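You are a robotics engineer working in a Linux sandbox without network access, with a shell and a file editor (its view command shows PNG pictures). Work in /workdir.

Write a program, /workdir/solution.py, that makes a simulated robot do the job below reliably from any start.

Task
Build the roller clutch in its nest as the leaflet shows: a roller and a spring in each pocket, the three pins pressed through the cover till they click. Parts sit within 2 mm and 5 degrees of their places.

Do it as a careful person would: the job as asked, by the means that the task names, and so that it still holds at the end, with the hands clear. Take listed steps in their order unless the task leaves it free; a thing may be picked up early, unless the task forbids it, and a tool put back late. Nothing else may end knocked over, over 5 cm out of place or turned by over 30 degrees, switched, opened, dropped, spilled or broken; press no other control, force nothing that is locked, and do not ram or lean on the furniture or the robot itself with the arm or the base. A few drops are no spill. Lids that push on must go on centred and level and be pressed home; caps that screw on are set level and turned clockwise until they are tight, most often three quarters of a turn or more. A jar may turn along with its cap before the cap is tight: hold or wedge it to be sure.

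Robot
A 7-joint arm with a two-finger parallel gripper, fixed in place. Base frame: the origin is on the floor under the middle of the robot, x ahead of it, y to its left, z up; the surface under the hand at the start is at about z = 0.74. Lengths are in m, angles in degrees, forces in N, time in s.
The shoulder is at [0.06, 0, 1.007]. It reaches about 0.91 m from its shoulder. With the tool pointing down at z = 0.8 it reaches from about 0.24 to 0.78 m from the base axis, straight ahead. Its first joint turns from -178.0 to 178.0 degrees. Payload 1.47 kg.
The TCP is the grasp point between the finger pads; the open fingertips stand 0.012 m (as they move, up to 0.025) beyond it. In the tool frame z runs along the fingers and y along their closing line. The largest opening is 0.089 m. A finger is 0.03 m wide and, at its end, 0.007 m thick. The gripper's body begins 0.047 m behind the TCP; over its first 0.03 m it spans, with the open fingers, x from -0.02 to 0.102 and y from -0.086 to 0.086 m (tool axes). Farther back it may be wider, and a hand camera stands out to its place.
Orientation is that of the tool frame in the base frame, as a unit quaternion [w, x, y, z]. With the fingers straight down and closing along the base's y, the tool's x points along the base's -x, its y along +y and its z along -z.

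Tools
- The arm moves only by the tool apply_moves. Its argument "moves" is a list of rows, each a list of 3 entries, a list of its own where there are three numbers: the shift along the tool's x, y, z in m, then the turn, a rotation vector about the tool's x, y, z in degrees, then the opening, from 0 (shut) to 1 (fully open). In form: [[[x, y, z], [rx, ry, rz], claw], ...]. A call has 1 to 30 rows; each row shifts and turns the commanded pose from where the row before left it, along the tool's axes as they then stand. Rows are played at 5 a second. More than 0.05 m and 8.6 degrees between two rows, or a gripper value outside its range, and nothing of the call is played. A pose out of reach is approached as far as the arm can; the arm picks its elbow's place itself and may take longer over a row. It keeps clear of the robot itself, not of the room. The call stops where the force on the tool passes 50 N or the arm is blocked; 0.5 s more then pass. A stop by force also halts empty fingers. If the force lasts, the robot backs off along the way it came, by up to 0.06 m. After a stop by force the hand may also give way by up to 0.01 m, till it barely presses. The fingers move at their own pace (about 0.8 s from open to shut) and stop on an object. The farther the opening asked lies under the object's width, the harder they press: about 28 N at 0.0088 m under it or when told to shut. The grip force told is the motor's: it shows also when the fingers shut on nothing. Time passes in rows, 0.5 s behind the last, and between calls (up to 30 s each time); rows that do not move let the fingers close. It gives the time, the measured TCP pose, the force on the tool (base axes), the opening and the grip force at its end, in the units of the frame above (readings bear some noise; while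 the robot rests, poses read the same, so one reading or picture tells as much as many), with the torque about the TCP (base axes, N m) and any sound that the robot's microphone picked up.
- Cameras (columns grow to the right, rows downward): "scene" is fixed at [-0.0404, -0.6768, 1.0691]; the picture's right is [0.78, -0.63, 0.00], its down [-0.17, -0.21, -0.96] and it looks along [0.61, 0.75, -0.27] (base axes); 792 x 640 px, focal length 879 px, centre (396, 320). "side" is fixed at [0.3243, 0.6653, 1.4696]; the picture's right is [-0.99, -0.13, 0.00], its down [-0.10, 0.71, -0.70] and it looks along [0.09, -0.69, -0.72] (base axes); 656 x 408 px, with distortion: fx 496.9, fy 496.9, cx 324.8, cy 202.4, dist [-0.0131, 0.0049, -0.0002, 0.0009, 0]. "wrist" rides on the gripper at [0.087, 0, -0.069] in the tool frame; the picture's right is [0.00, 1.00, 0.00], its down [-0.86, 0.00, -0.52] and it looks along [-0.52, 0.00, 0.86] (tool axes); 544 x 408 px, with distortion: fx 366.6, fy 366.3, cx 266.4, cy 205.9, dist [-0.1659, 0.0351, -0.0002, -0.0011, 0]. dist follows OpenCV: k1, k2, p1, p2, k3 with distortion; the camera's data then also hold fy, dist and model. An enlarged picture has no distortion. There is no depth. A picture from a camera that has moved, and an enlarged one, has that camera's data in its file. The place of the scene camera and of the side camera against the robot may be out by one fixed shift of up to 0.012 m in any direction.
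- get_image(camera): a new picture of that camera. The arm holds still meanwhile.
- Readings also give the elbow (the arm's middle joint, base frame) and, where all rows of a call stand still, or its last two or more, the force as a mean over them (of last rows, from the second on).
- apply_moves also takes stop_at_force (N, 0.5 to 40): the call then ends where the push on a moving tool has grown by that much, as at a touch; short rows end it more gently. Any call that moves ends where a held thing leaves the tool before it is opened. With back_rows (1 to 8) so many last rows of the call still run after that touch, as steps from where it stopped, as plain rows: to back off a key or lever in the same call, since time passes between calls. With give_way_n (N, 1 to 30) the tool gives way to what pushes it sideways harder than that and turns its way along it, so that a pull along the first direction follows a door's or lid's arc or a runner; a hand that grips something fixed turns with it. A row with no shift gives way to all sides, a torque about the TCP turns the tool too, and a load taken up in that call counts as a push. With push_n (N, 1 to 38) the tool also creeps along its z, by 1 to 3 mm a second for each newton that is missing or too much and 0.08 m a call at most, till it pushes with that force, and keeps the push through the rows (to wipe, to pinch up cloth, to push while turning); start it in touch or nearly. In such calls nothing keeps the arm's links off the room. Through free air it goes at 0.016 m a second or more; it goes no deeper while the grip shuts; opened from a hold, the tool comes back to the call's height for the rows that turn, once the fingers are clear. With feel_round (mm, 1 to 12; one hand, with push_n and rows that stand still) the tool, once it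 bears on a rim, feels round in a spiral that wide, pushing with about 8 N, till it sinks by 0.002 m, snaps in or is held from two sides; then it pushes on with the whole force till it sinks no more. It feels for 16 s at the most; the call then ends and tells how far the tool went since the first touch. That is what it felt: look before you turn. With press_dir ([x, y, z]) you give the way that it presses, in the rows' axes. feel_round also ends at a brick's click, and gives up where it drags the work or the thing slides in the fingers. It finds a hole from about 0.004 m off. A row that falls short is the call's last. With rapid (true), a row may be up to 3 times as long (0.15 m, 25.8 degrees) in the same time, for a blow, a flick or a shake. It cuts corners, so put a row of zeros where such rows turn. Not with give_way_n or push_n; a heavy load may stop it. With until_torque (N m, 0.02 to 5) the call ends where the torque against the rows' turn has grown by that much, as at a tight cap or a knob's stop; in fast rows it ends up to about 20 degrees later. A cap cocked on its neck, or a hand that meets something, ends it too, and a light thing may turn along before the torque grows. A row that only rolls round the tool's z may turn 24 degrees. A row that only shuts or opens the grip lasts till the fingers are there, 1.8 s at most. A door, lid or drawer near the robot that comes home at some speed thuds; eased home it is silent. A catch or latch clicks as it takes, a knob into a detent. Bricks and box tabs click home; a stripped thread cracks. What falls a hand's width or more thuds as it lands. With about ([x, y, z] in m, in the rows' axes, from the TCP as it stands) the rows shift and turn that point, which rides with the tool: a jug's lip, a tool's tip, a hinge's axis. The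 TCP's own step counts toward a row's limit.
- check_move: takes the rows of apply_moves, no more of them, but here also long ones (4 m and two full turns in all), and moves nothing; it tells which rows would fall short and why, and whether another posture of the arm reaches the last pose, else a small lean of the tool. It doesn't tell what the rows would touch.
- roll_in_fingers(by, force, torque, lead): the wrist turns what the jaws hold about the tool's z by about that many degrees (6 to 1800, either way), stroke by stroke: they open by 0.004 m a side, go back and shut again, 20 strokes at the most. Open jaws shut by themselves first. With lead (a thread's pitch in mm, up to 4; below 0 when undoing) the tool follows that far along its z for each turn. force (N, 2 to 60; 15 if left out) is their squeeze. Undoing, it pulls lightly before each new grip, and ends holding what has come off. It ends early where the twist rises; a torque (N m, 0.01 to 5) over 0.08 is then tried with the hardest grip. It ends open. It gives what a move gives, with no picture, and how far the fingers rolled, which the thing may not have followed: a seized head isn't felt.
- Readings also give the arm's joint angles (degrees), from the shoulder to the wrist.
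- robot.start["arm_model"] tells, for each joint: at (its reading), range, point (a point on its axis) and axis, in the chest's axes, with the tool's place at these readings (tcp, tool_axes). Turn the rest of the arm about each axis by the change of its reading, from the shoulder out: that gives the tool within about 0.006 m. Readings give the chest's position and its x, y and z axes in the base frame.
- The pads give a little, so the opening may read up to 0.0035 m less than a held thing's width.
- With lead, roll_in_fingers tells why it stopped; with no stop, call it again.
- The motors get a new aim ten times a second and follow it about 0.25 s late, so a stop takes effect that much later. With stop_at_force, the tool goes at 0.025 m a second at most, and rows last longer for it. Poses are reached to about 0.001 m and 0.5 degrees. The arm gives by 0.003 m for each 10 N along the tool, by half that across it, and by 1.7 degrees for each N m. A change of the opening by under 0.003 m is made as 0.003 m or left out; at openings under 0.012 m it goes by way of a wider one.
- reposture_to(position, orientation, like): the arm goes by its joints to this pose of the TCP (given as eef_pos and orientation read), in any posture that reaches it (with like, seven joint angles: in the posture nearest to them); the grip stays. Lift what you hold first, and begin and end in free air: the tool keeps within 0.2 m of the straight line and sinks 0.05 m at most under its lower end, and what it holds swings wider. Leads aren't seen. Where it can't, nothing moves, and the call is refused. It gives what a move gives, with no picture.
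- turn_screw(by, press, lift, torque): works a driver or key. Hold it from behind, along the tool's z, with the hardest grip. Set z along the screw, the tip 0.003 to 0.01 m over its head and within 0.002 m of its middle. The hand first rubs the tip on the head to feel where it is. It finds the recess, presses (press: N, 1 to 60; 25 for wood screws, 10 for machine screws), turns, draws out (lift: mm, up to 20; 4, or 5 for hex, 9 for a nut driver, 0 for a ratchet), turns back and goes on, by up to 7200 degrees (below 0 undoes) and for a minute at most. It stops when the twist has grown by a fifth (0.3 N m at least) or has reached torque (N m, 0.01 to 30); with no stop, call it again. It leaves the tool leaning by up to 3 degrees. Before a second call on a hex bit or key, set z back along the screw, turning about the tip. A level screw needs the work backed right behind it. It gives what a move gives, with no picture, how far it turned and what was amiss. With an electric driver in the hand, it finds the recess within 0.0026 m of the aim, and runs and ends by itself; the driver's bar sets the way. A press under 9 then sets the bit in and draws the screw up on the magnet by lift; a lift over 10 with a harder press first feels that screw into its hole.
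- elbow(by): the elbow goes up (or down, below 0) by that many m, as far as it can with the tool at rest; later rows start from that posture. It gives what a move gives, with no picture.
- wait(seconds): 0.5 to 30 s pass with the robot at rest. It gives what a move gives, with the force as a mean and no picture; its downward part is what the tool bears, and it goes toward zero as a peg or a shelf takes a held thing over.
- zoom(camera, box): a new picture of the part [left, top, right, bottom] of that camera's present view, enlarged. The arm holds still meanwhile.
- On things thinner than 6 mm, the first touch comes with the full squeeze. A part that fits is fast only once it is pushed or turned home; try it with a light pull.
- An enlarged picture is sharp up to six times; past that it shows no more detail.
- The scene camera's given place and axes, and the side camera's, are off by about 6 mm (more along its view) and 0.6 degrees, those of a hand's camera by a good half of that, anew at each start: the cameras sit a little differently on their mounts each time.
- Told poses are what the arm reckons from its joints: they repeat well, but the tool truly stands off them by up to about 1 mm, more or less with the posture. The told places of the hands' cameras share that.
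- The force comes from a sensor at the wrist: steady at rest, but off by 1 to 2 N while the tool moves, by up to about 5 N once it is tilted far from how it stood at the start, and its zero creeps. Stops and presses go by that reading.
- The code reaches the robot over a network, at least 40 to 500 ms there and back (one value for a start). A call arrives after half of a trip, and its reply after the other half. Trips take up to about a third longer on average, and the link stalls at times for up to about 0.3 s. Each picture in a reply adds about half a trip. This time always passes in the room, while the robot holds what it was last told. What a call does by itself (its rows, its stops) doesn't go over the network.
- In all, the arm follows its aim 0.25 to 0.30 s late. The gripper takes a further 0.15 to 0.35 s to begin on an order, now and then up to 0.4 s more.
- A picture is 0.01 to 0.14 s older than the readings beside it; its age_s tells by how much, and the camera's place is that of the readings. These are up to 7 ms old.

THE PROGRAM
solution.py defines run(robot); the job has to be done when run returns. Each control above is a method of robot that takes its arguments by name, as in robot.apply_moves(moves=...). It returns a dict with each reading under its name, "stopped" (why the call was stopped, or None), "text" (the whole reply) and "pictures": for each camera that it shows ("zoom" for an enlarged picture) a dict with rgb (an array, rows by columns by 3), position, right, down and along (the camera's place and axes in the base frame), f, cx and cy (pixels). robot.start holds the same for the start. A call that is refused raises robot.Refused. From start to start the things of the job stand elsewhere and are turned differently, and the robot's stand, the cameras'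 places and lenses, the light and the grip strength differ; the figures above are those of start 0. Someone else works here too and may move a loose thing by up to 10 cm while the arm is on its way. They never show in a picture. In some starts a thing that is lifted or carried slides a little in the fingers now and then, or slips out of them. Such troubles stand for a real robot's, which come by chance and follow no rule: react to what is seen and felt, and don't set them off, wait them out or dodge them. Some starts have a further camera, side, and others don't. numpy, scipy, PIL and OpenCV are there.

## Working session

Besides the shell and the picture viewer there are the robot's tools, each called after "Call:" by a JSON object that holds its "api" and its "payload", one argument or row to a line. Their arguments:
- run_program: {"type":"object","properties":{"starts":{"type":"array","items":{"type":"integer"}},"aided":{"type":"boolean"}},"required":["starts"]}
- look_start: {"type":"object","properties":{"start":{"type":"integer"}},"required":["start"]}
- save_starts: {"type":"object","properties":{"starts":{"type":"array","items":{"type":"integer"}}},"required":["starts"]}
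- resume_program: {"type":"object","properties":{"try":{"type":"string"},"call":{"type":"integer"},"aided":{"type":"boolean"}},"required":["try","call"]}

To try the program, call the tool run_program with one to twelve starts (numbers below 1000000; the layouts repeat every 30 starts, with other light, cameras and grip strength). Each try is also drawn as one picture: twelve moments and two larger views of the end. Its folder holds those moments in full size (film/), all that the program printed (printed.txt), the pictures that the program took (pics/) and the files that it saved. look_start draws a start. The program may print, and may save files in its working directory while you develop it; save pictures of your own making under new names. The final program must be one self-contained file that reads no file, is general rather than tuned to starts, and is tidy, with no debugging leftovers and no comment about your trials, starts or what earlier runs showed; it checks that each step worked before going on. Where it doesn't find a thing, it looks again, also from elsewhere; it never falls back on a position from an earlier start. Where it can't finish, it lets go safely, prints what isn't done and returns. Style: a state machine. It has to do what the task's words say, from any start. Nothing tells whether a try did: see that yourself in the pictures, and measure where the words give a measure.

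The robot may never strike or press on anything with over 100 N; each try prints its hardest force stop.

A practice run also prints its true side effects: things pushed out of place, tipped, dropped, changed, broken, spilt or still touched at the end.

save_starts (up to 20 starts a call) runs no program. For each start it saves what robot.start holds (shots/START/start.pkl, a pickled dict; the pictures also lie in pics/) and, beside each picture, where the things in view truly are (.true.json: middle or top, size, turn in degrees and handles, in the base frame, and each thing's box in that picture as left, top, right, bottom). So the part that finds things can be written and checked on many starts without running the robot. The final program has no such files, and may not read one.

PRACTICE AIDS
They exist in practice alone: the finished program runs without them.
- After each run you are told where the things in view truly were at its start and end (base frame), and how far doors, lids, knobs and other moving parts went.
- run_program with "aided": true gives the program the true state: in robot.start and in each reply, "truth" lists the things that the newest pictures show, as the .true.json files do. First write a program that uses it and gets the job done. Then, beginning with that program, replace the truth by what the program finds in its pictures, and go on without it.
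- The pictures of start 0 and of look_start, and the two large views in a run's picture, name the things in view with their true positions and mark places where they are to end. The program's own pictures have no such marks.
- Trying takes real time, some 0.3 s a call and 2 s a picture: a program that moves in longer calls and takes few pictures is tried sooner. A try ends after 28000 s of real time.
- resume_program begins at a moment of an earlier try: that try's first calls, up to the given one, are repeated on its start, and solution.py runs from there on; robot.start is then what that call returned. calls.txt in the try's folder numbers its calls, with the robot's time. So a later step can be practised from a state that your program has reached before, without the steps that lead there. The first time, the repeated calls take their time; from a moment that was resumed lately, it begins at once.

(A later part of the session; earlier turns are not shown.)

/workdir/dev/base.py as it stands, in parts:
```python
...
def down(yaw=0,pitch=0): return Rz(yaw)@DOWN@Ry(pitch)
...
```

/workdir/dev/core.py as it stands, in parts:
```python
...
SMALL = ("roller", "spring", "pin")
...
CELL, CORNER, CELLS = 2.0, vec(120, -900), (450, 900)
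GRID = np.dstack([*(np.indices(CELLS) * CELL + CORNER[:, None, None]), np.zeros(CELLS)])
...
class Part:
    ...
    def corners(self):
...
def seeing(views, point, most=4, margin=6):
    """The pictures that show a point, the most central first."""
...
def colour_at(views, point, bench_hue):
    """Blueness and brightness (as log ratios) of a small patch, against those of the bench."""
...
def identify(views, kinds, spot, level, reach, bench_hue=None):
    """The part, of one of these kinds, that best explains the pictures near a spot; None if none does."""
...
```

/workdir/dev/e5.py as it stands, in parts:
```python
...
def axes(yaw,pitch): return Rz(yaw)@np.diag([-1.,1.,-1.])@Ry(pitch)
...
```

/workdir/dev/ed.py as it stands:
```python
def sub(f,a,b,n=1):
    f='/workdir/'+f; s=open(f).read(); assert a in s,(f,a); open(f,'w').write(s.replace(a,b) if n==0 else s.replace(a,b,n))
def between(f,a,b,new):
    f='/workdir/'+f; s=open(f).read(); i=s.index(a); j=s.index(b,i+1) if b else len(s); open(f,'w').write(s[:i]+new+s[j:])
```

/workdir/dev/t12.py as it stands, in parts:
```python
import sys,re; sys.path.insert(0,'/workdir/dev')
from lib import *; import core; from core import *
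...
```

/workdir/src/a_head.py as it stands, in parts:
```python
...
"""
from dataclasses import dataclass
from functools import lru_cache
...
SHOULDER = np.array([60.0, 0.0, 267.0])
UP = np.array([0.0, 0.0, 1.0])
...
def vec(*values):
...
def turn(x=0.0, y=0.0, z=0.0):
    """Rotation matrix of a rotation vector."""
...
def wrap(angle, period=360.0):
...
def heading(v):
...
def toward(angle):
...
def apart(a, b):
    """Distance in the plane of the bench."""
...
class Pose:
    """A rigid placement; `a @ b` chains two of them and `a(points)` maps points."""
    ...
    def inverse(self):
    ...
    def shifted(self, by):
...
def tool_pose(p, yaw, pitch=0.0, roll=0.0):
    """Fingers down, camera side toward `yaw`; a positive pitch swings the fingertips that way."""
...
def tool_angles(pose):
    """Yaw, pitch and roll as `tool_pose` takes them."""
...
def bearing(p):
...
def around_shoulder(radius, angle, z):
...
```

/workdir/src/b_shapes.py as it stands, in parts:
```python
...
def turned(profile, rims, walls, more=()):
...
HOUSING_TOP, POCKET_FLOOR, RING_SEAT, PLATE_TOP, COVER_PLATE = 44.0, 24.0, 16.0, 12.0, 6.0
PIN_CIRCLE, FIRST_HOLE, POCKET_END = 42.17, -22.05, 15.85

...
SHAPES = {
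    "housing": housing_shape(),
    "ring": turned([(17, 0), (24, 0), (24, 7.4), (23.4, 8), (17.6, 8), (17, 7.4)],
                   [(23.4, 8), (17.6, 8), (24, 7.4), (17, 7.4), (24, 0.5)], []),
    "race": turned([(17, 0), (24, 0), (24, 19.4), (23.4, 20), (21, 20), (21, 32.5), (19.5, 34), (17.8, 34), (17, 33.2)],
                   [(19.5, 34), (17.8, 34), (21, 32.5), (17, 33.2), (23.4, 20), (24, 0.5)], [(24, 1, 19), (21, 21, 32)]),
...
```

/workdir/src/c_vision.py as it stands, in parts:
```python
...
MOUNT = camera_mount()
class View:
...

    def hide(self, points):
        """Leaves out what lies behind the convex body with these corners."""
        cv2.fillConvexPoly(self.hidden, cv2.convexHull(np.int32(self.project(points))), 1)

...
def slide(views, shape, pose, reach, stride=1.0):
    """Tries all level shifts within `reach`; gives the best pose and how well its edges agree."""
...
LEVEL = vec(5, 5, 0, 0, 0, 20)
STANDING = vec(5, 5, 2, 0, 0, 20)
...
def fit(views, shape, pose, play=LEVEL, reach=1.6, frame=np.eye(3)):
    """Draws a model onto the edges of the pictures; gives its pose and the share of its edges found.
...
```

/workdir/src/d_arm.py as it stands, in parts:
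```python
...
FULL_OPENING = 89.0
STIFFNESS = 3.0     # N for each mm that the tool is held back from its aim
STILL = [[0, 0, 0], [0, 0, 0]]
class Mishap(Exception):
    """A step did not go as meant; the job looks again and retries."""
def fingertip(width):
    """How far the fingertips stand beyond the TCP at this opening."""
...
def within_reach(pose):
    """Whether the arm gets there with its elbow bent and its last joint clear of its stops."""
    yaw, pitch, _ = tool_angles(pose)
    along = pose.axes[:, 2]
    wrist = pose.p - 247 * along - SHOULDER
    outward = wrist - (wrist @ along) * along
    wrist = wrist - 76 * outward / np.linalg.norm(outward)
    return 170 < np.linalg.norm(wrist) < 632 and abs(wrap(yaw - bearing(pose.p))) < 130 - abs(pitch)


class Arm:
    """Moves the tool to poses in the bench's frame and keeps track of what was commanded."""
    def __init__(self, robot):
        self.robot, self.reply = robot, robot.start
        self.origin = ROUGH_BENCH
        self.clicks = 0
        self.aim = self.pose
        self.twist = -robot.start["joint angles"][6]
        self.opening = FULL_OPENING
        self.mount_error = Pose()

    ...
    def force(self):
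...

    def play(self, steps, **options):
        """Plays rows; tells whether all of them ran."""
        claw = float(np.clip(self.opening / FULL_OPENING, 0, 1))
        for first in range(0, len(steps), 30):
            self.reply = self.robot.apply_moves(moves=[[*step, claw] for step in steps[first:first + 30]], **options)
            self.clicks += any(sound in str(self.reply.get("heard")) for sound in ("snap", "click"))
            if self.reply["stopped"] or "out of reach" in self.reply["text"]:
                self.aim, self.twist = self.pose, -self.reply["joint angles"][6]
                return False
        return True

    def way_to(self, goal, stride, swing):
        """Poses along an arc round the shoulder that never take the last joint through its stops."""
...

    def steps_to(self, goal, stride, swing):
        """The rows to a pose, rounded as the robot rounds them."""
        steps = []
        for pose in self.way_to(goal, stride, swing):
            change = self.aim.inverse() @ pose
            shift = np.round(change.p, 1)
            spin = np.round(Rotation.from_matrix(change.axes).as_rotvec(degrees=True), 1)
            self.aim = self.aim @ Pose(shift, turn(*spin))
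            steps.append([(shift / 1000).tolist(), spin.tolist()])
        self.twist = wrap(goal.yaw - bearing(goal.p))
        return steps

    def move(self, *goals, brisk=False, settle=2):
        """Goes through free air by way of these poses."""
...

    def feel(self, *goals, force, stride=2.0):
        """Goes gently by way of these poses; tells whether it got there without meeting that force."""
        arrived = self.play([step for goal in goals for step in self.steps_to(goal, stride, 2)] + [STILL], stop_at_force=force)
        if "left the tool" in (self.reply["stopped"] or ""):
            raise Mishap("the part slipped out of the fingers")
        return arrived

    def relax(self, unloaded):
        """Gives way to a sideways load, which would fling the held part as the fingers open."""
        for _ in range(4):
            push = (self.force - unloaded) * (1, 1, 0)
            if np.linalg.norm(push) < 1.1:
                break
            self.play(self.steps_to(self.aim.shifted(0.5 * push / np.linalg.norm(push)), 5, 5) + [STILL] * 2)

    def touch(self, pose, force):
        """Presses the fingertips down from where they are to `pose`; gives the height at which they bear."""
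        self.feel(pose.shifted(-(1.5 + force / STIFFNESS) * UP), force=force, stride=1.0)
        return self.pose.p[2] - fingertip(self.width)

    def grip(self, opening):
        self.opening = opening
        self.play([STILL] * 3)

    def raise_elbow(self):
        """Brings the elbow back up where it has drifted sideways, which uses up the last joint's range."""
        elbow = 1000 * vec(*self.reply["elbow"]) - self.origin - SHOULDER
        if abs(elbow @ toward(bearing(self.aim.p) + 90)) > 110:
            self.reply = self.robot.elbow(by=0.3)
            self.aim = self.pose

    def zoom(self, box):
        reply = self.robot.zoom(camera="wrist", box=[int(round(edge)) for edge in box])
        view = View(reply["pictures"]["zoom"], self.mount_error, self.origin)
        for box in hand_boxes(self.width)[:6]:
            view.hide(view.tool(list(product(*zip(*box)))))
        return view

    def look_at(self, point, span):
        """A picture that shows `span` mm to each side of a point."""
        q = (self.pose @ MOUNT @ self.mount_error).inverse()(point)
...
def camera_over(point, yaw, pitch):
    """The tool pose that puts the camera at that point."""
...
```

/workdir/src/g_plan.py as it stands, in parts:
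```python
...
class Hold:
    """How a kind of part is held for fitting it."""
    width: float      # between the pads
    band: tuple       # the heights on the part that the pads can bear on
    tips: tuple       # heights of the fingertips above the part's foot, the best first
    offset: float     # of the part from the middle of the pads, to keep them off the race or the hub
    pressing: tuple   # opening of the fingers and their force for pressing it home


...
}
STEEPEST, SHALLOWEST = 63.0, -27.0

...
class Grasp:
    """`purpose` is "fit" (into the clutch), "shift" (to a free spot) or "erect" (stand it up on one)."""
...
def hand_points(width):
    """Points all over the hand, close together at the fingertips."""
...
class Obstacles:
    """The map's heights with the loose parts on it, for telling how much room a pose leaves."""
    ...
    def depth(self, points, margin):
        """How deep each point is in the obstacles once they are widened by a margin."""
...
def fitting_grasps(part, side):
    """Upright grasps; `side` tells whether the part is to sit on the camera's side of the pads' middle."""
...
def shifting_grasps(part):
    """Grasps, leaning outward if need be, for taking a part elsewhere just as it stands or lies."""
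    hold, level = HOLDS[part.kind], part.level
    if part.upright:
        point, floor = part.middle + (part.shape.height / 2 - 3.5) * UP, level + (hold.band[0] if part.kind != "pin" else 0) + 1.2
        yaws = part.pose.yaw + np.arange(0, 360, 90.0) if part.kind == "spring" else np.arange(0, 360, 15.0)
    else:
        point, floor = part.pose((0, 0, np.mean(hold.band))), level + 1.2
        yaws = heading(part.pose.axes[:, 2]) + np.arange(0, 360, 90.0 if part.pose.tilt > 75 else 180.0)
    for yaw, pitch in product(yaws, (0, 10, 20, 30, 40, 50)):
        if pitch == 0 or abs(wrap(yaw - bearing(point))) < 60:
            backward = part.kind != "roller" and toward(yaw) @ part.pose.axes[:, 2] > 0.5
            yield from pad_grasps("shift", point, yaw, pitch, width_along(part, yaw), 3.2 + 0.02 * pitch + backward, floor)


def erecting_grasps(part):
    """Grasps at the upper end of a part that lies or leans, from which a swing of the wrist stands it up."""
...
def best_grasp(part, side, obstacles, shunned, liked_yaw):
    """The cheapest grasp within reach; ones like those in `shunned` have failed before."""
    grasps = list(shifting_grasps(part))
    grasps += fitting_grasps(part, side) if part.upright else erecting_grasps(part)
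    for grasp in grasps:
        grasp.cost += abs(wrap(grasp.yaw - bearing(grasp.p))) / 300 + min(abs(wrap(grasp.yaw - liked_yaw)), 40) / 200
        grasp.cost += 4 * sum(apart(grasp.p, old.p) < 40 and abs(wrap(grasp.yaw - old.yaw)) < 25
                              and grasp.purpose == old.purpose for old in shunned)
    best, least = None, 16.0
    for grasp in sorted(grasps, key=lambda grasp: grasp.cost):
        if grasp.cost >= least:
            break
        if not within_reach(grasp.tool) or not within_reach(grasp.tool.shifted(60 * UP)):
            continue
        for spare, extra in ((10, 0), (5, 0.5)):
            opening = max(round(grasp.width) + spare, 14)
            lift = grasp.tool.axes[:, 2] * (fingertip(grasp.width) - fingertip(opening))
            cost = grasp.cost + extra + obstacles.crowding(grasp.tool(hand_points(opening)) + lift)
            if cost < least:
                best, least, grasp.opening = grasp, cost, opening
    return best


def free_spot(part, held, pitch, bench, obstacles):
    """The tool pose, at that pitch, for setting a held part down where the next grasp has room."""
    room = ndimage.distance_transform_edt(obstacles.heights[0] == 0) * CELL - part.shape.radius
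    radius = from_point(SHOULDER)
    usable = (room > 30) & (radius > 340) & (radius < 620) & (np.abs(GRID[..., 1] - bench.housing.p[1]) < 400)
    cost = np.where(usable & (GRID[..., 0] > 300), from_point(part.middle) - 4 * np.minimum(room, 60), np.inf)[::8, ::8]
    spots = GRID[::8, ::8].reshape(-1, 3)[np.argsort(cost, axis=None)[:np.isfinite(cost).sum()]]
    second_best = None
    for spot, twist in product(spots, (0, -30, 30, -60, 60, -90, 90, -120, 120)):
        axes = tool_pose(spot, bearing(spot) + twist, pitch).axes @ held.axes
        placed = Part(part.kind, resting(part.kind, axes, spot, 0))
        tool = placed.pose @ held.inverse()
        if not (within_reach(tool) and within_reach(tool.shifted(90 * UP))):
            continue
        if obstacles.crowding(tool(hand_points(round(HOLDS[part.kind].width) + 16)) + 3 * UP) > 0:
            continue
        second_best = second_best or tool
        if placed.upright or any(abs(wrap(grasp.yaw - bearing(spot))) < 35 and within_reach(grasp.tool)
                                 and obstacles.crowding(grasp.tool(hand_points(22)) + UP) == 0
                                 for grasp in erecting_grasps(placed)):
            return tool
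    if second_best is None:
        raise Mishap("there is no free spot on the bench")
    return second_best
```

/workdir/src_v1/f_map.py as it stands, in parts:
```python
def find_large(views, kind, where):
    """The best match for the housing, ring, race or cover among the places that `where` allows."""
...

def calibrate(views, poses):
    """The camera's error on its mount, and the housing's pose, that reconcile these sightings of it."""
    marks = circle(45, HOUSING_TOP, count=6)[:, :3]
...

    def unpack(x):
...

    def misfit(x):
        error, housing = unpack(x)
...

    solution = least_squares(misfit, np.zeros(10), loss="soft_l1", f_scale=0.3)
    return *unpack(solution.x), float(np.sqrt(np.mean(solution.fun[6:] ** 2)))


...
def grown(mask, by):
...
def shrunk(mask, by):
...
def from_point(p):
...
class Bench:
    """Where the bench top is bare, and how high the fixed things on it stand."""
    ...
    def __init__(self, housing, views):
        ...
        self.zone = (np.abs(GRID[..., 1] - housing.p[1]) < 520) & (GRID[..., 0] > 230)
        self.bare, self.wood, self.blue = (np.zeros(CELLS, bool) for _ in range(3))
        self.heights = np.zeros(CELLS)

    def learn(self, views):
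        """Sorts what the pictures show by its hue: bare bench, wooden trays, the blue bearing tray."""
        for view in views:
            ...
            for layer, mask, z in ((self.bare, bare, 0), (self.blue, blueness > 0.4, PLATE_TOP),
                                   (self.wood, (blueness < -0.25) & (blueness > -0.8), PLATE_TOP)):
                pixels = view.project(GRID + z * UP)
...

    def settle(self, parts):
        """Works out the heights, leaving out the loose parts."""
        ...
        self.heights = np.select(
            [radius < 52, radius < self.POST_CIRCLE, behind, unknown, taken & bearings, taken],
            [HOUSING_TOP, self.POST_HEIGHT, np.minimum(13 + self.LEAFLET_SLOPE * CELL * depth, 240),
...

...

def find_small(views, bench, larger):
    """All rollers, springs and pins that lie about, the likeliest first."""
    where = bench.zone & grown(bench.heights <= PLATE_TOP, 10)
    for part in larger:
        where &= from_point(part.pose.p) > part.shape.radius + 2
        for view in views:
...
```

```bash
cd /workdir; rm -rf src_v2; cp -r src src_v2; cat > dev/p1.py <<'E'
import sys; sys.path.insert(0,'/workdir/dev')
from ed import *
f='src/d_arm.py'
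sub(f,'''    return 170 < np.linalg.norm(wrist) < 632 and''','''    return 170 + 0.9 * max(pitch, 0) < np.linalg.norm(wrist) < 632 and''')
sub(f,'''        self.opening = FULL_OPENING
        self.mount_error''','''        self.opening, self.gripped = FULL_OPENING, 0.0
        self.mount_error''')
between(f,'    def play(self','    def steps_to','''    def resume(self):
        """Takes the pose that the arm stands in as the one to go on from."""
        self.aim, self.twist = self.pose, -self.reply["joint angles"][6]

    def play(self, steps, **options):
        """Plays rows; tells whether all of them ran."""
        claw = float(np.clip(self.opening / FULL_OPENING, 0, 1))
        for first in range(0, len(steps), 30):
            self.reply = self.robot.apply_moves(moves=[[*step, claw] for step in steps[first:first + 30]], **options)
            self.clicks += any(sound in str(self.reply.get("heard")) for sound in ("snap", "click"))
            slipped = self.gripped and (self.width < self.gripped - 4 or "left the tool" in (self.reply["stopped"] or ""))
            if slipped or self.reply["stopped"] or "out of reach" in self.reply["text"]:
                self.resume()
                if slipped:
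                    self.gripped = 0.0
                    raise Mishap("the part slipped out of the fingers")
                return False
        return True

    def way(self, start, goal, stride, swing):
        """Poses along an arc round the shoulder that never take the last joint through its stops."""
        def coordinates(pose):
            yaw, pitch, roll = tool_angles(pose)
            return vec(apart(pose.p, SHOULDER), bearing(pose.p), pose.p[2], wrap(yaw - bearing(pose.p)), pitch, roll)

        first, last = coordinates(start), coordinates(goal)
        if start is self.aim:
            first[3] = self.twist + wrap(first[3] - self.twist)
        way = last - first
        length = np.linalg.norm([way[0], np.radians(way[1]) * max(first[0], last[0]), way[2]])
        count = int(max(length / stride, (np.hypot(way[1] + way[3], way[4]) + abs(way[5])) / swing)) + 1
        return [tool_pose(around_shoulder(radius, angle, z), angle + twist, pitch, roll)
                for radius, angle, z, twist, pitch, roll in np.linspace(first, last, count + 1)[1:]]

''')
sub(f,'self.way_to(goal, stride, swing)','self.way(self.aim, goal, stride, swing)')
between(f,'    def feel(self','    def zoom','''    def feel(self, *goals, force, stride=2.0):
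        """Goes gently by way of these poses; tells whether it got there without meeting that force."""
        return self.play([step for goal in goals for step in self.steps_to(goal, stride, 2)] + [STILL], stop_at_force=force)

    def give_way(self, unloaded, down=0.0):
        """One short step that yields to the sideways load and goes so far down."""
        sideways = np.clip((self.force - unloaded) * (1, 1, 0) / SIDE_STIFFNESS, -0.6, 0.6)
        self.play(self.steps_to(self.aim.shifted(sideways - down * UP), 5, 5) + [STILL] * 2)

    def work_down(self, height, unloaded, force):
        """Pushes down to a height with up to that force, letting chamfers guide the tool."""
        while self.pose.p[2] > height and (self.force - unloaded)[2] < force and self.aim.p[2] > height - force:
            self.give_way(unloaded, 1.0 + force / 30)

    def relax(self, unloaded):
        """Sheds a sideways load, which would fling the held part as the fingers open."""
        for _ in range(4):
            if apart(self.force, unloaded) > 1.1:
                self.give_way(unloaded)

    def grip(self, opening):
        self.opening, self.gripped = opening, 0.0
        self.play([STILL] * 3)

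    def rise(self, height):
        if self.aim.p[2] < height - 1:
            self.play(self.steps_to(self.aim.shifted((height - self.aim.p[2]) * UP), 30, 8))

    def raise_elbow(self):
        """Brings the elbow back up where it has drifted sideways, which uses up the last joint's range."""
        elbow = 1000 * vec(*self.reply["elbow"]) - self.origin - SHOULDER
        if abs(elbow @ toward(bearing(self.aim.p) + 90)) > 110:
            self.reply = self.robot.elbow(by=0.3)
            self.resume()

    def unwind(self):
        """Takes the arm to its plain posture, high over the bench, where its joints have wound up."""
        joints = self.reply["joint angles"]
        if max(abs(joints[2]), abs(joints[4])) > 70:
            self.rise(270)
            angle = float(np.clip(bearing(self.aim.p), -30, 30))
            goal = tool_pose(around_shoulder(400, angle, 280), angle)
            x, y, z, w = Rotation.from_matrix(goal.axes).as_quat().tolist()
            self.reply = self.robot.reposture_to(position=((goal.p + self.origin) / 1000).tolist(), orientation=[w, x, y, z],
                                                 like=[angle, -25, 0, 135, 0, 70, 0])
            self.resume()
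        self.raise_elbow()

''')
sub(f,'STIFFNESS = 3.0     # N for each mm that the tool is held back from its aim','SIDE_STIFFNESS = 5.0     # N for each mm that the tool is held aside from its aim')

f='src/g_plan.py'
between(f,'    pressing: tuple','STEEPEST, S','''    entered: float    # its foot is in the seat once it is below this height
    pressing: tuple   # opening of the fingers and their greatest force for pressing it home


HOLDS = {
    "ring": Hold(48.0, (0, 8), (2.5,), 0, 43.0, (14, 12)),
    "race": Hold(42.0, (20, 33), (22.5,), 0, 28.0, (30, 15)),
    "cover": Hold(56.6, (6, 17), (8.0,), 0, 47.0, (42, 18)),
    "roller": Hold(12.0, (0, 19), (13.2, 14.7), 7.5, 39.5, (0, 10)),
    "spring": Hold(8.7, (0, 19), (13.2, 14.7), 7.5, 39.5, (0, 8)),
    "pin": Hold(12.0, (16, 25), (18.0,), 5, 42.3, (0, 36)),
}
''')
sub(f,'''    grasps += fitting_grasps(part, side) if part.upright else erecting_grasps(part)
''','''    if part.upright:
        grasps += fitting_grasps(part, side)
    elif part.kind in SMALL:
        grasps += erecting_grasps(part)
''')
sub(f,'''        grasp.cost += abs(wrap(grasp.yaw - bearing(grasp.p))) / 300 + min''','''        grasp.cost += abs(wrap(grasp.yaw - bearing(grasp.p))) * (1 + abs(grasp.pitch) / 5) / 300
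        grasp.cost += min''')
sub(f,'''product(spots, (0, -30, 30, -60, 60, -90, 90, -120, 120)):''','''product(spots, sorted(range(-120, 121, 15), key=abs)):''')
sub(f,'''any(abs(wrap(grasp.yaw - bearing(spot))) < 35 and within_reach(grasp.tool)
                                 and obstacles.crowding(grasp.tool(hand_points(22)) + UP) == 0
                                 for grasp in erecting_grasps(placed)):''','''part.kind not in SMALL or can_erect(placed, obstacles):''')
sub(f,'def free_spot(','''def can_erect(part, obstacles):
    """Whether a lying part points at the shoulder and leaves room for standing it up."""
    if abs(wrap(heading(part.pose.axes[:, 2]) - bearing(part.middle), 180)) > 9:
        return False
    grasps = sorted(erecting_grasps(part), key=lambda grasp: grasp.cost)
    return any(within_reach(grasp.tool.shifted(-10 * toward(grasp.yaw)))
               and obstacles.crowding(grasp.tool(hand_points(22)) + UP) == 0 for grasp in grasps[:12])


def free_spot(''')
sub(f,'(radius < 620)','(radius < 640)')
sub(f,'''    spots = GRID[::8, ::8].reshape(-1, 3)[np.argsort(cost, axis=None)[:np.isfinite(cost).sum()]]''','''    spots = GRID[::8, ::8].reshape(-1, 3)[np.argsort(cost, axis=None)[:np.isfinite(cost).sum()]]''')

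f='src/f_map.py'
sub(f,'''        self.bare, self.wood, self.blue = (np.zeros(CELLS, bool) for _ in range(3))''','''        self.bare, self.wood, self.blue, self.brass = (np.zeros(CELLS, bool) for _ in range(4))''')
sub(f,'''bare bench, wooden trays, the blue bearing tray."""''','''bare bench, wooden trays, the blue tray, the nest's brass posts."""''')
sub(f,'''(blueness > -0.8), PLATE_TOP)):''','''(blueness > -0.8), PLATE_TOP),
                                   (self.brass, blueness < -0.6, self.POST_HEIGHT)):''')
sub(f,'[radius < 52, radius < self.POST_CIRCLE, behind,','[radius < 51, grown(self.brass, 2) & (radius < self.POST_CIRCLE), behind,')
sub(f,'''    for part in larger:
        where &=''','''    for part in larger + [Part("housing", bench.housing)]:
        where &=''')
sub(f,'''def find_small(''','''def find_on_housing(views, kind, housing, bench_hue):
    """The best match for a part of that kind that has come down on the clutch instead of in its seat."""
    levels = {"pin": (50, 42), "cover": (58, 49), "race": (44, 35)}.get(kind, (44, 37))
    if kind in SMALL:
        spots = [housing.p + 36 * toward(angle) for angle in range(0, 360, 30)]
    else:
        spots = [housing.p + (x, y, 0) for x in (-22, 0, 22) for y in (-22, 0, 22)]
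    found = [identify(views, [kind], spot, level, 11, bench_hue) for spot, level in product(spots, levels)]
    return max((part for part in found if part and part.level > min(levels) - 5), key=lambda part: part.score, default=None)


def find_small(''')
E
python3 dev/p1.py; cat > src/h_job.py <<'E'
# ---------------------------------------------------------------- the job

@dataclass(eq=False)
class Seat:
    """A place in the clutch, in the housing's frame."""
    kind: str
    pose: Pose
    rim: float              # the height from which the part is lowered into it
    outward: float = 0.0    # the heading away from the housing's axis
    filled: bool = False    # the part has been seen in it
    felt: bool = False      # the part has been felt to go all the way down
    along: float = 0.0      # how far a roller stands from its place, toward the spring's

    @property
    def done(self):
        return self.filled and self.felt


def leaflet_seats():
    """The seats in the order of the leaflet's steps."""
    seats = [Seat("ring", Pose((0, 0, RING_SEAT)), HOUSING_TOP), Seat("race", Pose((0, 0, POCKET_FLOOR)), HOUSING_TOP)]
    for kind, place in (("roller", (30.4, 0.0, POCKET_FLOOR)), ("spring", (30.7, SPRING_PLACE, POCKET_FLOOR))):
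        seats += [Seat(kind, Pose(axes=turn(z=angle)) @ Pose(place), HOUSING_TOP, angle) for angle in range(0, 360, 60)]
    seats.append(Seat("cover", Pose((0, 0, HOUSING_TOP), turn(z=FIRST_HOLE)), POCKET_FLOOR + SHAPES["race"].height))
    for angle in FIRST_HOLE + vec(0, 120, 240):
        foot = PIN_CIRCLE * toward(angle) + (HOUSING_TOP + COVER_PLATE - 16) * UP
        seats.append(Seat("pin", Pose(foot), HOUSING_TOP + COVER_PLATE, angle))
    return seats


class Job:
    """A state machine: each state is a method that returns the next one, or None at the end."""
    MOST_MISHAPS, MOST_SEARCHES, LOOKING_OPENING = 12, 4, 26

    def __init__(self, robot):
        self.arm = Arm(robot)
        self.seats = leaflet_seats()
        self.housing = self.bench = None
        self.parts, self.shunned = [], []
        self.seat, self.part, self.grasp, self.held = self.seats[0], None, None, None
        self.mishaps = self.searches = self.surveys = self.seen_high = 0
        self.unsure = False

    def run(self):
        state = self.find_housing
        while state:
            try:
                state = state()
            except (Mishap, self.arm.robot.Refused) as trouble:
                print(f"{state.__name__}: {trouble}")
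                self.mishaps += 1
                self.unsure = True
                state = self.recover if self.mishaps <= self.MOST_MISHAPS + 3 else None
        missing = [seat.kind for seat in self.seats if not seat.done]
        print("Not done: " + ", ".join(missing) if missing else "The clutch is built.")

    # -- what stands where

    def seats_of(self, *kinds):
        return [seat for seat in self.seats if seat.kind in kinds]

    def built(self):
        return [Part(seat.kind, self.housing @ seat.pose) for seat in self.seats if seat.filled]

    def obstacles(self):
        return Obstacles(self.bench, [part for part in self.parts if part is not self.part and part.score > 0.28] + self.built())

    def fitting_turn(self):
        """The tool's yaw at the seat that twists the wrist least, and the side of the pads for the part."""
        straight = bearing(self.housing.p)
        if self.seat.kind in SMALL:
            outward = self.housing.yaw + self.seat.outward
            return (outward, -1) if abs(wrap(outward - straight)) < 80 else (outward + 180, 1)
        if self.seat.kind == "cover" and self.held:
            error = (self.housing @ self.seat.pose).yaw - (tool_pose(UP, straight) @ self.held).yaw
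            return straight + wrap(error, 120), 0
        return straight, 0

    def righting_pitch(self):
        """The tool's pitch at which the held part stands upright."""
        axis = self.held.axes[:, 2]
        return wrap(np.degrees(np.arctan2(axis[0], -axis[2])), 180 if self.part.kind in ("roller", "ring") else 360)

    def tool_at(self, foot):
        """The tool pose that has the held part upright over its seat with its foot at that height."""
        tool = tool_pose((0, 0, 0), self.fitting_turn()[0], self.righting_pitch())
        return tool.shifted((*self.housing(self.seat.pose.p)[:2], foot) - (tool @ self.held).p)

    # -- getting about

    def hand_cloud(self):
        """Points on the hand and on what it holds, in the tool frame."""
        points = hand_points(round(max(self.arm.width, self.arm.opening)))
        return np.vstack([points, self.held(self.part.shape.hull)]) if self.held else points

    def above(self, pose, gap, obstacles):
        """That pose, raised as far as needed to keep the hand and its load `gap` above everything."""
        return pose.shifted(max(obstacles.depth(pose(self.hand_cloud()), 8).max() + gap, 0) * UP)

    def travel(self, *goals):
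        """Goes up, across by way of these poses and down to the last, clear of everything on the map."""
        arm, obstacles, cloud = self.arm, self.obstacles(), self.hand_cloud()
        stops = [arm.aim, *goals]
        way = [arm.aim] + [pose for start, goal in zip(stops, goals) for pose in arm.way(start, goal, 25, 10)]
        height = max(pose.p[2] + max(obstacles.depth(pose(cloud), 20).max() + 14, 50 - pose(cloud)[:, 2].min()) for pose in way)
        arm.move(*[pose.shifted(max(height - pose.p[2], 0) * UP) for pose in stops], goals[-1], brisk=not self.held)

    def way_round(self, goal):
        """Poses that bring a small part round the housing to its seat, never over the bore or other pockets."""
        start, centre = self.arm.aim, self.housing.p * (1, 1, 0)
        outward = heading(self.housing(self.seat.pose.p) - centre)
        sweep = wrap(heading(start.p - centre) - outward)
        angles = [outward + np.sign(sweep) * angle for angle in (125, 75, 25) if angle < abs(sweep) - 10]
        first, last = (wrap(pose.yaw - bearing(pose.p)) for pose in (start, goal))
        poses = []
        for angle, twist in zip(angles, np.linspace(first, last, len(angles) + 1)[1:]):
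            place = centre + 85 * toward(angle) + goal.p[2] * UP
            poses.append(tool_pose(place, bearing(place) + twist))
        return poses

    def let_go(self, lift):
        self.arm.grip(max(self.arm.width + 7, 16))
        self.held = None
        self.arm.move(self.arm.aim.shifted(lift * UP), settle=1)

    # -- looking

    def sweep(self, radius, pitch, angles):
        """Pictures of strips of the bench from high up."""
        views = []
        for angle in angles:
            self.arm.move(camera_over(around_shoulder(radius, angle, 340), angle, pitch), brisk=True)
            views += [self.arm.zoom([left, 0, left + 290, 218]) for left in (0, 254)]
        return views

    def look_down(self, twist, pitch, height):
        """A picture of the whole housing from above, with the tool so turned."""
        top, yaw = self.housing((0, 0, HOUSING_TOP)), bearing(self.housing.p) + twist
        pose = camera_over(top + height * (UP + np.tan(np.radians(19 - pitch)) * toward(yaw)), yaw, pitch)
        self.arm.opening = self.LOOKING_OPENING
        self.arm.raise_elbow()
        if self.bench:
            self.travel(self.above(pose, 10, self.obstacles()))
        else:
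            self.arm.move(pose, brisk=True)
        return self.arm.look_at(top, 58)

    def locate_housing(self, view):
        """Takes the housing's place from a picture that shows it clearly; it has some play in its nest."""
        view, cover = view.copy(), self.seats_of("cover")[0]
        for part in self.built():
            if part.kind in ("race", "pin"):
                view.hide(part.corners[part.corners[:, 2] > HOUSING_TOP])
        if self.held:
            view.hide((view.tool @ self.held)(self.part.shape.hull * 1.05))
        shape, within = (SHAPES["cover"], cover.pose) if cover.filled else (SHAPES["housing"], Pose())
        pose, score = match(view, shape, self.housing @ within, 3, STANDING)
        if score > 0.3:
            pose = pose @ within.inverse()
            self.housing = Pose(pose.p * (1, 1, 0), turn(z=pose.yaw))

    def look_into(self, seat, view):
        """Notes whether the seat has its part; `view` shows the housing from straight above."""
        place, hue = self.housing @ seat.pose, self.bench.hue
        if seat.kind in ("roller", "spring"):
            view = self.arm.look_at(place((0, 3, 19)), 16)
        if seat.kind == "roller":
            starts = [(0, along, 0) for along in (0, 2.5, 5, 7.5, 10)]
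        else:
            starts = [(0, 0, proud) for proud in ((0, 5, 10) if seat.kind == "pin" else (0,))]
        shape = SHAPES.get(seat.kind + " end", SHAPES[seat.kind])
        play = LEVEL if seat.kind in ("roller", "spring") else STANDING
        pose, score = max((match(view, shape, place @ Pose(start), 1.5, play) for start in starts), key=lambda trial: trial[1])
        error = place.inverse() @ pose
        if seat.kind == "ring":
            seat.filled = score > 0.4 and colour_at([view], pose((20.5, 0, 8)), hue)[0] < -0.5 and error.p[2] < 4
        elif seat.kind == "spring":
            seat.filled = score > 0.3 and colour_at([view], pose((0, 0, 19)), hue)[0] > 0.4 and apart(error.p, (0, 0)) < 2
        elif seat.kind == "roller":
            seat.filled, seat.along = score > 0.45, error.p[1]
        else:
            seat.filled = score > 0.34 and abs(error.yaw) < (1.8 if seat.kind == "cover" else 180)
        seat.felt = seat.felt and seat.filled

    def inspect(self, yaw, pitch):
        """Measures the chosen part in two close pictures, the tool turned as it will be for the grasp."""
        part, views = self.part, []
        small = part.kind in SMALL
        height = 135 if small else 165
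        for slant in (8, 28) if small else (16, 24):
            eye = part.middle + height * (np.cos(np.radians(slant - pitch)) * UP + np.sin(np.radians(slant - pitch)) * toward(yaw))
            pose = self.above(camera_over(eye, yaw, pitch), 10, Obstacles(self.bench, self.parts + self.built()))
            while not within_reach(pose) and apart(pose.p, SHOULDER) > 500:
                pose = pose.shifted(-5 * toward(bearing(pose.p)))
            self.travel(pose)
            views.append(self.arm.look_at(part.middle, part.shape.radius + 14))
        found = identify(views, [part.kind], part.middle, part.level if part.level > 6 else 0, 6, self.bench.hue)
        if not found or found.score < 0.33 or fit(views[1:], part.shape, found.pose, LEVEL, 0.6)[1] < 0.3:
            return None
        floors = (0, PLATE_TOP, HOUSING_TOP + COVER_PLATE * (part.kind == "pin"))
        self.seen_high = next((found.level - floor for floor in floors if abs(found.level - floor) < 3.5), 0)
        return found.pose.shifted(-self.seen_high * UP)

    def sight_held(self):
        """Looks at the part in the fingers and notes where it has slid or swung; tells whether it was seen."""
        shape, held = self.part.shape, self.held
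        view = self.arm.look_at((self.arm.pose @ held)(shape.middle), shape.radius + 12)
        tool = view.tool.shifted(self.seen_high * (self.grasp.tool.axes[2] @ view.tool.axes.T))
        middle = held(shape.middle)
        swung = [Pose(middle, turn(y=angle)) @ held.shifted(-middle) for angle in (0, -8, 8, -16, 16, -28, 28)]
        slid = [slide([view], shape, tool @ pose, 8, 0.8) for pose in swung]
        pose = max(slid, key=lambda trial: trial[1] + 0.03 * (trial is slid[0]))[0]
        pose, score = fit([view], shape, pose, vec(4, 1, 4, 2, 15, 10), 1.2, tool.axes)
        if score < 0.3:
            return False
        seen, sight = tool.inverse() @ pose, held.p - MOUNT.p
        change = seen @ held.inverse()
        across = np.linalg.norm(np.cross(seen.p - held.p, sight)) / np.linalg.norm(sight)
        if across > 1.7 or np.linalg.norm(seen.p - held.p) > 3.5 or change.tilt > 3.5:
            self.held = seen
        elif self.part.kind == "cover":
            self.held = Pose(held.p, turn(z=change.yaw) @ held.axes)
        return True

    # -- states: getting to know the bench

    def find_housing(self):
        self.arm.opening = self.LOOKING_OPENING
        for radius, angle in product((545, 470, 620), (0, 20, -20)):
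            views = self.sweep(radius, 16, [angle]) + [self.arm.zoom([127, 0, 417, 218])]
            found = find_large(views, "housing", GRID[..., 0] < 690)
            if found and found.score > 0.3 and seeing(views, found.pose((0, 0, HOUSING_TOP)), margin=35):
                self.housing = found.pose
                return self.calibrate
        print("The housing is nowhere to be seen.")
        return self.finish

    def calibrate(self):
        """Finds how the camera sits on the hand by looking at the housing from all sides."""
        views, poses, shape = [], [], SHAPES["housing"]
        self.arm.mount_error = Pose()
        for twist, pitch, height in ((0, 0, 170), (-110, 0, 170), (-70, 30, 150), (0, 30, 150), (70, 30, 150),
                                     (110, 0, 170), (45, 0, 135), (-45, 0, 135)):
            view = self.look_down(twist, pitch, height)
            slid = [slide([view], shape, self.housing @ Pose(axes=turn(z=angle)).shifted(z * UP), 9)
                    for angle, z in product((-2, 0, 2), (-4, 0, 4))]
            pose = max(slid, key=lambda trial: trial[1])[0]
            pose, score = fit([view], shape, fit([view], shape, pose, STANDING, 2.5)[0], STANDING, 1.0)
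            if score > 0.3:
                views.append(view)
                poses.append(pose)
                self.housing = pose
        if len(views) < 5:
            raise Mishap("the housing is not clearly seen")
        self.arm.mount_error, self.housing = reconcile(views, poses)
        return self.gauge

    def gauge(self):
        """Touches the top of the housing, and from then on counts heights from the bench under it."""
        arm, top = self.arm, self.housing((0, 0, HOUSING_TOP))
        arm.opening = 66
        goal = tool_pose(top + fingertip(arm.opening) * UP, bearing(top))
        arm.move(goal.shifted(40 * UP), goal.shifted(5 * UP))
        arm.feel(goal.shifted(-4.5 * UP), force=3, stride=1.0)
        level = arm.pose.p[2] - fingertip(arm.width) - HOUSING_TOP
        arm.move(goal.shifted(60 * UP), settle=1)
        arm.origin = arm.origin + level * UP
        arm.aim, self.housing.p[2] = arm.aim.shifted(-level * UP), 0
        return self.survey

    def survey(self):
        """Maps the bench and all loose parts; each survey looks from other places than the last."""
        self.arm.rise(240)
        self.arm.opening = self.LOOKING_OPENING
        self.surveys += 1
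        stagger, views = (0, 35, -30)[self.surveys % 3 - 1], []
        for (radius, pitch), way in zip(((385, 8), (545, 16), (690, 24)), (1, -1, 1)):
            self.arm.unwind()
            radius += stagger
            ends = np.degrees(np.arcsin(np.clip((self.housing.p[1] + vec(-310, 310) + stagger) / radius, -0.8, 0.8)))
            count = int(np.radians(ends[1] - ends[0]) * radius / 240) + 2
            views += self.sweep(radius, pitch, np.linspace(*ends, count)[::way])
        self.bench = self.bench or Bench(self.housing, views)
        self.bench.learn(views)
        larger = []
        for kind in (seat.kind for seat in self.seats if seat.kind not in SMALL and not seat.filled):
            where = grown(shrunk(self.bench.bare, 8), SHAPES[kind].radius + 22) & (from_point(self.housing.p) > 70)
            found = find_large(views, kind, where & self.bench.zone)
            if found and found.score > 0.33:
                larger.append(found)
        self.bench.settle(larger)
        self.part, self.parts = None, larger + find_small(views, self.bench, larger)
        return self.choose if self.surveys == 1 else self.search_housing

    def search_housing(self):
        """Looks for a part that has come down on the clutch itself."""
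        if not all(seat.filled for seat in self.seats_of(self.seat.kind)):
            views = [self.look_down(twist, pitch, 190) for twist, pitch in ((70, 0), (0, 19), (-70, 0))]
            stray = find_on_housing(views, self.seat.kind, self.housing, self.bench.hue)
            if stray and stray.score > 0.38:
                self.parts.append(stray)
        return self.choose

    # -- states: fetching a part

    def choose(self):
        """Takes the next seat in the leaflet's order, and the likeliest part for it."""
        self.unsure = False
        seat = next((seat for seat in self.seats if not seat.done), None)
        if seat is None:
            return self.finish
        if seat is not self.seat:
            self.seat, self.mishaps, self.searches = seat, 0, 0
        strays = [part for part in self.parts if part.level > 28]
        if seat.filled and not strays:
            return self.press
        self.part = max(strays or [part for part in self.parts if part.kind == seat.kind], default=None,
                        key=lambda part: part.score - 0.15 * sum(apart(part.middle, old.p) < 25 for old in self.shunned))
        if self.part:
            return self.approach
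        self.searches += 1
        if self.searches > self.MOST_SEARCHES:
            print(f"No {seat.kind} can be found.")
            return self.finish
        return self.survey

    def approach(self):
        """Looks closely at the part and settles on a grasp."""
        arm, part, side = self.arm, self.part, self.fitting_turn()[1]
        arm.opening = self.LOOKING_OPENING
        arm.unwind()
        grasp = best_grasp(part, side, self.obstacles(), self.shunned, bearing(part.middle))
        for _ in range(3):
            yaw, pitch = (grasp.yaw, np.clip(grasp.pitch, 0, 35)) if grasp else (bearing(part.middle), 30)
            pose = self.inspect(yaw, pitch)
            if pose is None:
                print(f"The {part.kind} is not where it was seen.")
                self.parts.remove(part)
                if part.score < 0.4:
                    return self.choose
                raise Mishap("the bench has changed")
            part.pose, part.score = pose, 1.0
            grasp = best_grasp(part, side, self.obstacles(), self.shunned, yaw)
            if grasp is None:
                self.shunned.append(Grasp("none", part.middle, 0, 0, 0, 0))
                raise Mishap(f"the {part.kind} cannot be grasped where it is")
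            if abs(wrap(grasp.yaw - yaw)) < 12:
                break
        self.grasp = grasp
        return self.pick

    def pick(self):
        arm, grasp, part = self.arm, self.grasp, self.part
        arm.opening = grasp.opening
        over = grasp.tool.shifted((part.corners[:, 2].max() + 4 - grasp.tool(hand_points(grasp.opening))[:, 2].min()) * UP)
        self.shunned.append(grasp)
        self.travel(over)
        if not arm.feel(grasp.tool, force=4) and arm.pose.p[2] > grasp.p[2] + 1.5:
            raise Mishap(f"the fingers met something on their way down to the {part.kind}")
        arm.grip(0)
        if not grasp.width - 3.5 < arm.width < grasp.width + 2:
            raise Mishap(f"the fingers closed to {arm.width:.1f} mm, not on the {part.kind}")
        self.shunned.pop()
        arm.gripped = arm.width
        self.held = arm.pose.inverse() @ part.pose
        self.held.p[1] -= self.held(part.shape.middle)[1]
        return self.carry if grasp.purpose == "fit" and not self.seat.filled else self.set_down

    def set_down(self):
        """Takes the held part to a free spot, and stands it up there if the grasp allows that."""
        arm, part = self.arm, self.part
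        stays_lying = self.grasp.purpose == "shift" and not part.upright and part.kind in SMALL

        def place():
            pitch = self.grasp.pitch if stays_lying else np.clip(self.righting_pitch(), SHALLOWEST - 8, STEEPEST + 4)
            return free_spot(part, self.held, pitch, self.bench, self.obstacles())

        goal, before = place(), self.held
        self.travel(goal.shifted(12 * UP))
        if self.sight_held() and self.held is not before:
            goal = place()
            self.travel(goal.shifted(12 * UP))
        arm.move(goal.shifted(5 * UP))
        arm.feel(goal.shifted(-3 * UP), force=2, stride=1.0)
        part.pose = arm.pose @ self.held
        self.let_go(25)
        return self.recover if self.unsure else self.choose

    # -- states: fitting it

    def carry(self):
        """Brings the part over its seat, and measures the housing and the part in the fingers there."""
        arm, seat, before = self.arm, self.seat, self.held
        goal = self.tool_at(seat.rim + 12)
        if seat.kind in SMALL:
            self.travel(*self.way_round(goal), goal)
            self.locate_housing(arm.look_at(self.housing((0, 0, HOUSING_TOP)), 52))
        else:
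            self.travel(goal)
        if not self.sight_held() or abs(self.righting_pitch()) > 8 or abs(self.held.p[0] - before.p[0]) > 4:
            raise Mishap(f"the {seat.kind} sits badly in the fingers")
        return self.insert

    def wedge_in(self, offset, slant):
        """Slips the spring in at a slant between the pocket's end and a roller that is in its way."""
        frame, edge = self.housing @ self.seat.pose, vec(0, -4.35, 0)
        upright = frame.inverse() @ self.tool_at(POCKET_FLOOR).shifted(offset)

        def leaning(angle, along, depth):
            """The spring's low edge that far from the pocket's end and that deep in it."""
            place = (0, POCKET_END - SPRING_PLACE - along, HOUSING_TOP - POCKET_FLOOR - depth)
            return frame @ Pose(place, turn(x=angle)) @ Pose(-edge) @ upright

        width, slope = 8.7 * np.cos(np.radians(slant)), np.tan(np.radians(slant))
        self.arm.move(self.tool_at(self.seat.rim + 6), leaning(slant, 0.5, -3))
        way = [leaning(slant, 0.5, 0.5 * slope - 0.3), leaning(slant, width + 0.5, (width + 0.5) * slope - 0.5)]
        way += [leaning(angle, 8.7 * np.cos(np.radians(angle)) + 0.5, width * slope) for angle in np.linspace(slant, 0, 5)[1:]]
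        return self.arm.feel(*way, force=12, stride=1.0)

    def attempts(self):
        """Offsets from the seat (outward, round the housing) to try in turn, each with a slant for a spring."""
        offsets = [(0, 0), (0.8, 0), (-0.8, 0), (0, 0.8), (0, -0.8), (1.7, 0), (-1.7, 0), (0, 1.6), (0, -1.6)]
        straight = [(offset, 0) for offset in offsets]
        if self.seat.kind != "spring":
            return straight
        crowding = next(seat.along for seat in self.seats_of("roller") if seat.outward == self.seat.outward)
        slanted = [((out, 0), 20 if crowding < 5 else 30) for out in (0, 0.7, -0.7, 0, 1.3, -1.3)]
        return straight[:4] + slanted[:3] + straight[5:7] if crowding < 1.2 else slanted

    def insert(self):
        """Lowers the part into its seat as far as the fingers can follow, trying round about where it catches."""
        arm, seat = self.arm, self.seat
        floor = HOUSING_TOP + COVER_PLATE * (seat.kind in ("pin", "cover"))
        tips = self.tool_at(0)(hand_points(round(arm.width)))[:, 2].min()
        foot = max(seat.pose.p[2] - 1.0, floor + 0.6 - tips)
        deep = 41.0 if seat.kind == "pin" else foot + (0.8 if seat.kind == "ring" else 2.2)
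        for offset, slant in self.attempts():
            offset = turn(z=self.housing.yaw + seat.outward) @ (*offset, 0)
            arm.move(self.tool_at(seat.rim + 2.5).shifted(offset))
            unloaded = arm.force
            if slant and not self.wedge_in(offset, slant):
                arm.move(arm.aim.shifted(6 * UP), settle=1)
                continue
            arm.feel(self.tool_at(foot).shifted(offset), force=4, stride=1.2)
            arm.work_down(self.tool_at(deep).p[2], unloaded, 14 if seat.kind in ("pin", "cover") or slant else 8)
            reached = (arm.pose @ self.held).p[2]
            if reached < HOLDS[seat.kind].entered:
                arm.relax(unloaded)
                self.let_go(seat.rim + self.part.shape.height + 3 - reached - tips)
                self.parts.remove(self.part)
                seat.felt = seat.kind in ("roller", "spring") and reached < deep + 0.5
                return self.check if seat.felt else self.press
            arm.move(arm.aim.shifted((seat.rim + 2.5 - reached + arm.pose.p[2] - arm.aim.p[2]) * UP), settle=1)
        raise Mishap(f"the {seat.kind} does not go into its place")

    def press(self):
        """Presses the part home with the fingertips, and feels whether its top is where it should be."""
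        arm, seat, hold = self.arm, self.seat, HOLDS[self.seat.kind]
        top = seat.pose.p[2] + SHAPES[seat.kind].height
        top = max(top, HOUSING_TOP) if seat.kind in SMALL else top
        spot = self.housing(seat.pose.p + hold.offset * toward(seat.outward))
        goal = tool_pose((*spot[:2], top + fingertip(hold.pressing[0])), self.fitting_turn()[0])
        arm.grip(hold.pressing[0])
        self.travel(goal.shifted(max(62 - top, 18) * UP))
        unloaded, clicks = arm.force, arm.clicks
        if arm.feel(goal.shifted(4 * UP), force=4, stride=2.5):
            arm.feel(goal.shifted(-3 * UP), force=4, stride=1.0)
        arm.work_down(goal.p[2] + 0.8, unloaded, hold.pressing[1])
        proud = arm.pose.p[2] - goal.p[2]
        arm.move(goal.shifted(max(70 - top, 25) * UP), settle=1)
        seat.felt = -2 < proud < (1.9 if arm.clicks > clicks else 1.4)
        if not seat.felt:
            raise Mishap(f"the top of the {seat.kind} is {proud:.1f} mm off its height")
        return self.check

    def check(self):
        """Looks whether the part is in its seat; after a mishap, and at the end of a step, at all seats of its kind."""
        seat, alike = self.seat, self.seats_of(self.seat.kind)
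        twist = np.clip(wrap(self.arm.aim.yaw - bearing(self.housing.p)), -70, 70)
        view = self.look_down(twist, 19, 160)
        if seat.kind != "cover":
            self.locate_housing(view)
        for other in alike if self.unsure or seat is alike[-1] else [seat]:
            self.look_into(other, view)
        if seat.kind == "cover" and seat.filled:
            self.locate_housing(view)
        if self.unsure:
            return self.survey
        if not seat.filled:
            raise Mishap(f"the {seat.kind} is not seen in its place")
        return self.choose

    # -- states: trouble and the end

    def recover(self):
        """Sets down what is still held, gets clear and looks at everything afresh."""
        arm = self.arm
        if arm.gripped and self.mishaps <= self.MOST_MISHAPS + 1:
            arm.move(arm.aim.shifted(30 * UP))
            return self.set_down
        self.held = None
        arm.grip(min(arm.width + 8, FULL_OPENING))
        arm.rise(150)
        if self.mishaps > self.MOST_MISHAPS:
            return self.finish
        arm.unwind()
        return self.check if self.bench else self.find_housing

    def finish(self):
        self.arm.rise(220)
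        return None


def run(robot):
    Job(robot).run()
E
python3 - <<'E'
import sys; sys.path.insert(0,'/workdir/dev')
from ed import *
sub('src/b_shapes.py','PIN_CIRCLE, FIRST_HOLE, POCKET_END = 42.17, -22.05, 15.85','PIN_CIRCLE, FIRST_HOLE, SPRING_PLACE, POCKET_END = 42.17, -22.05, 11.0, 15.85')
sub('src/f_map.py','def calibrate(views','def reconcile(views')
sub('src/f_map.py','''    solution = least_squares(misfit, np.zeros(10), loss="soft_l1", f_scale=0.3)
    return *unpack(solution.x), float(np.sqrt(np.mean(solution.fun[6:] ** 2)))''','''    return unpack(least_squares(misfit, np.zeros(10), loss="soft_l1", f_scale=0.3).x)''')
sub('src/c_vision.py','''    def hide(self''','''    def copy(self):
        twin = copy(self)
        twin.hidden = self.hidden.copy()
        return twin

    def hide(self''')
sub('src/a_head.py','from dataclasses','from copy import copy\nfrom dataclasses')
s=open('/workdir/src/c_vision.py').read().rstrip('\n')
s+='''


def match(view, shape, pose, reach, play):
    """The pose within `reach` of that one which fits the picture best, and its score."""
    return fit([view], shape, slide([view], shape, pose, reach, 0.5)[0], play, 0.8)


'''
open('/workdir/src/c_vision.py','w').write(s)
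E
```

```text
(no output)
```

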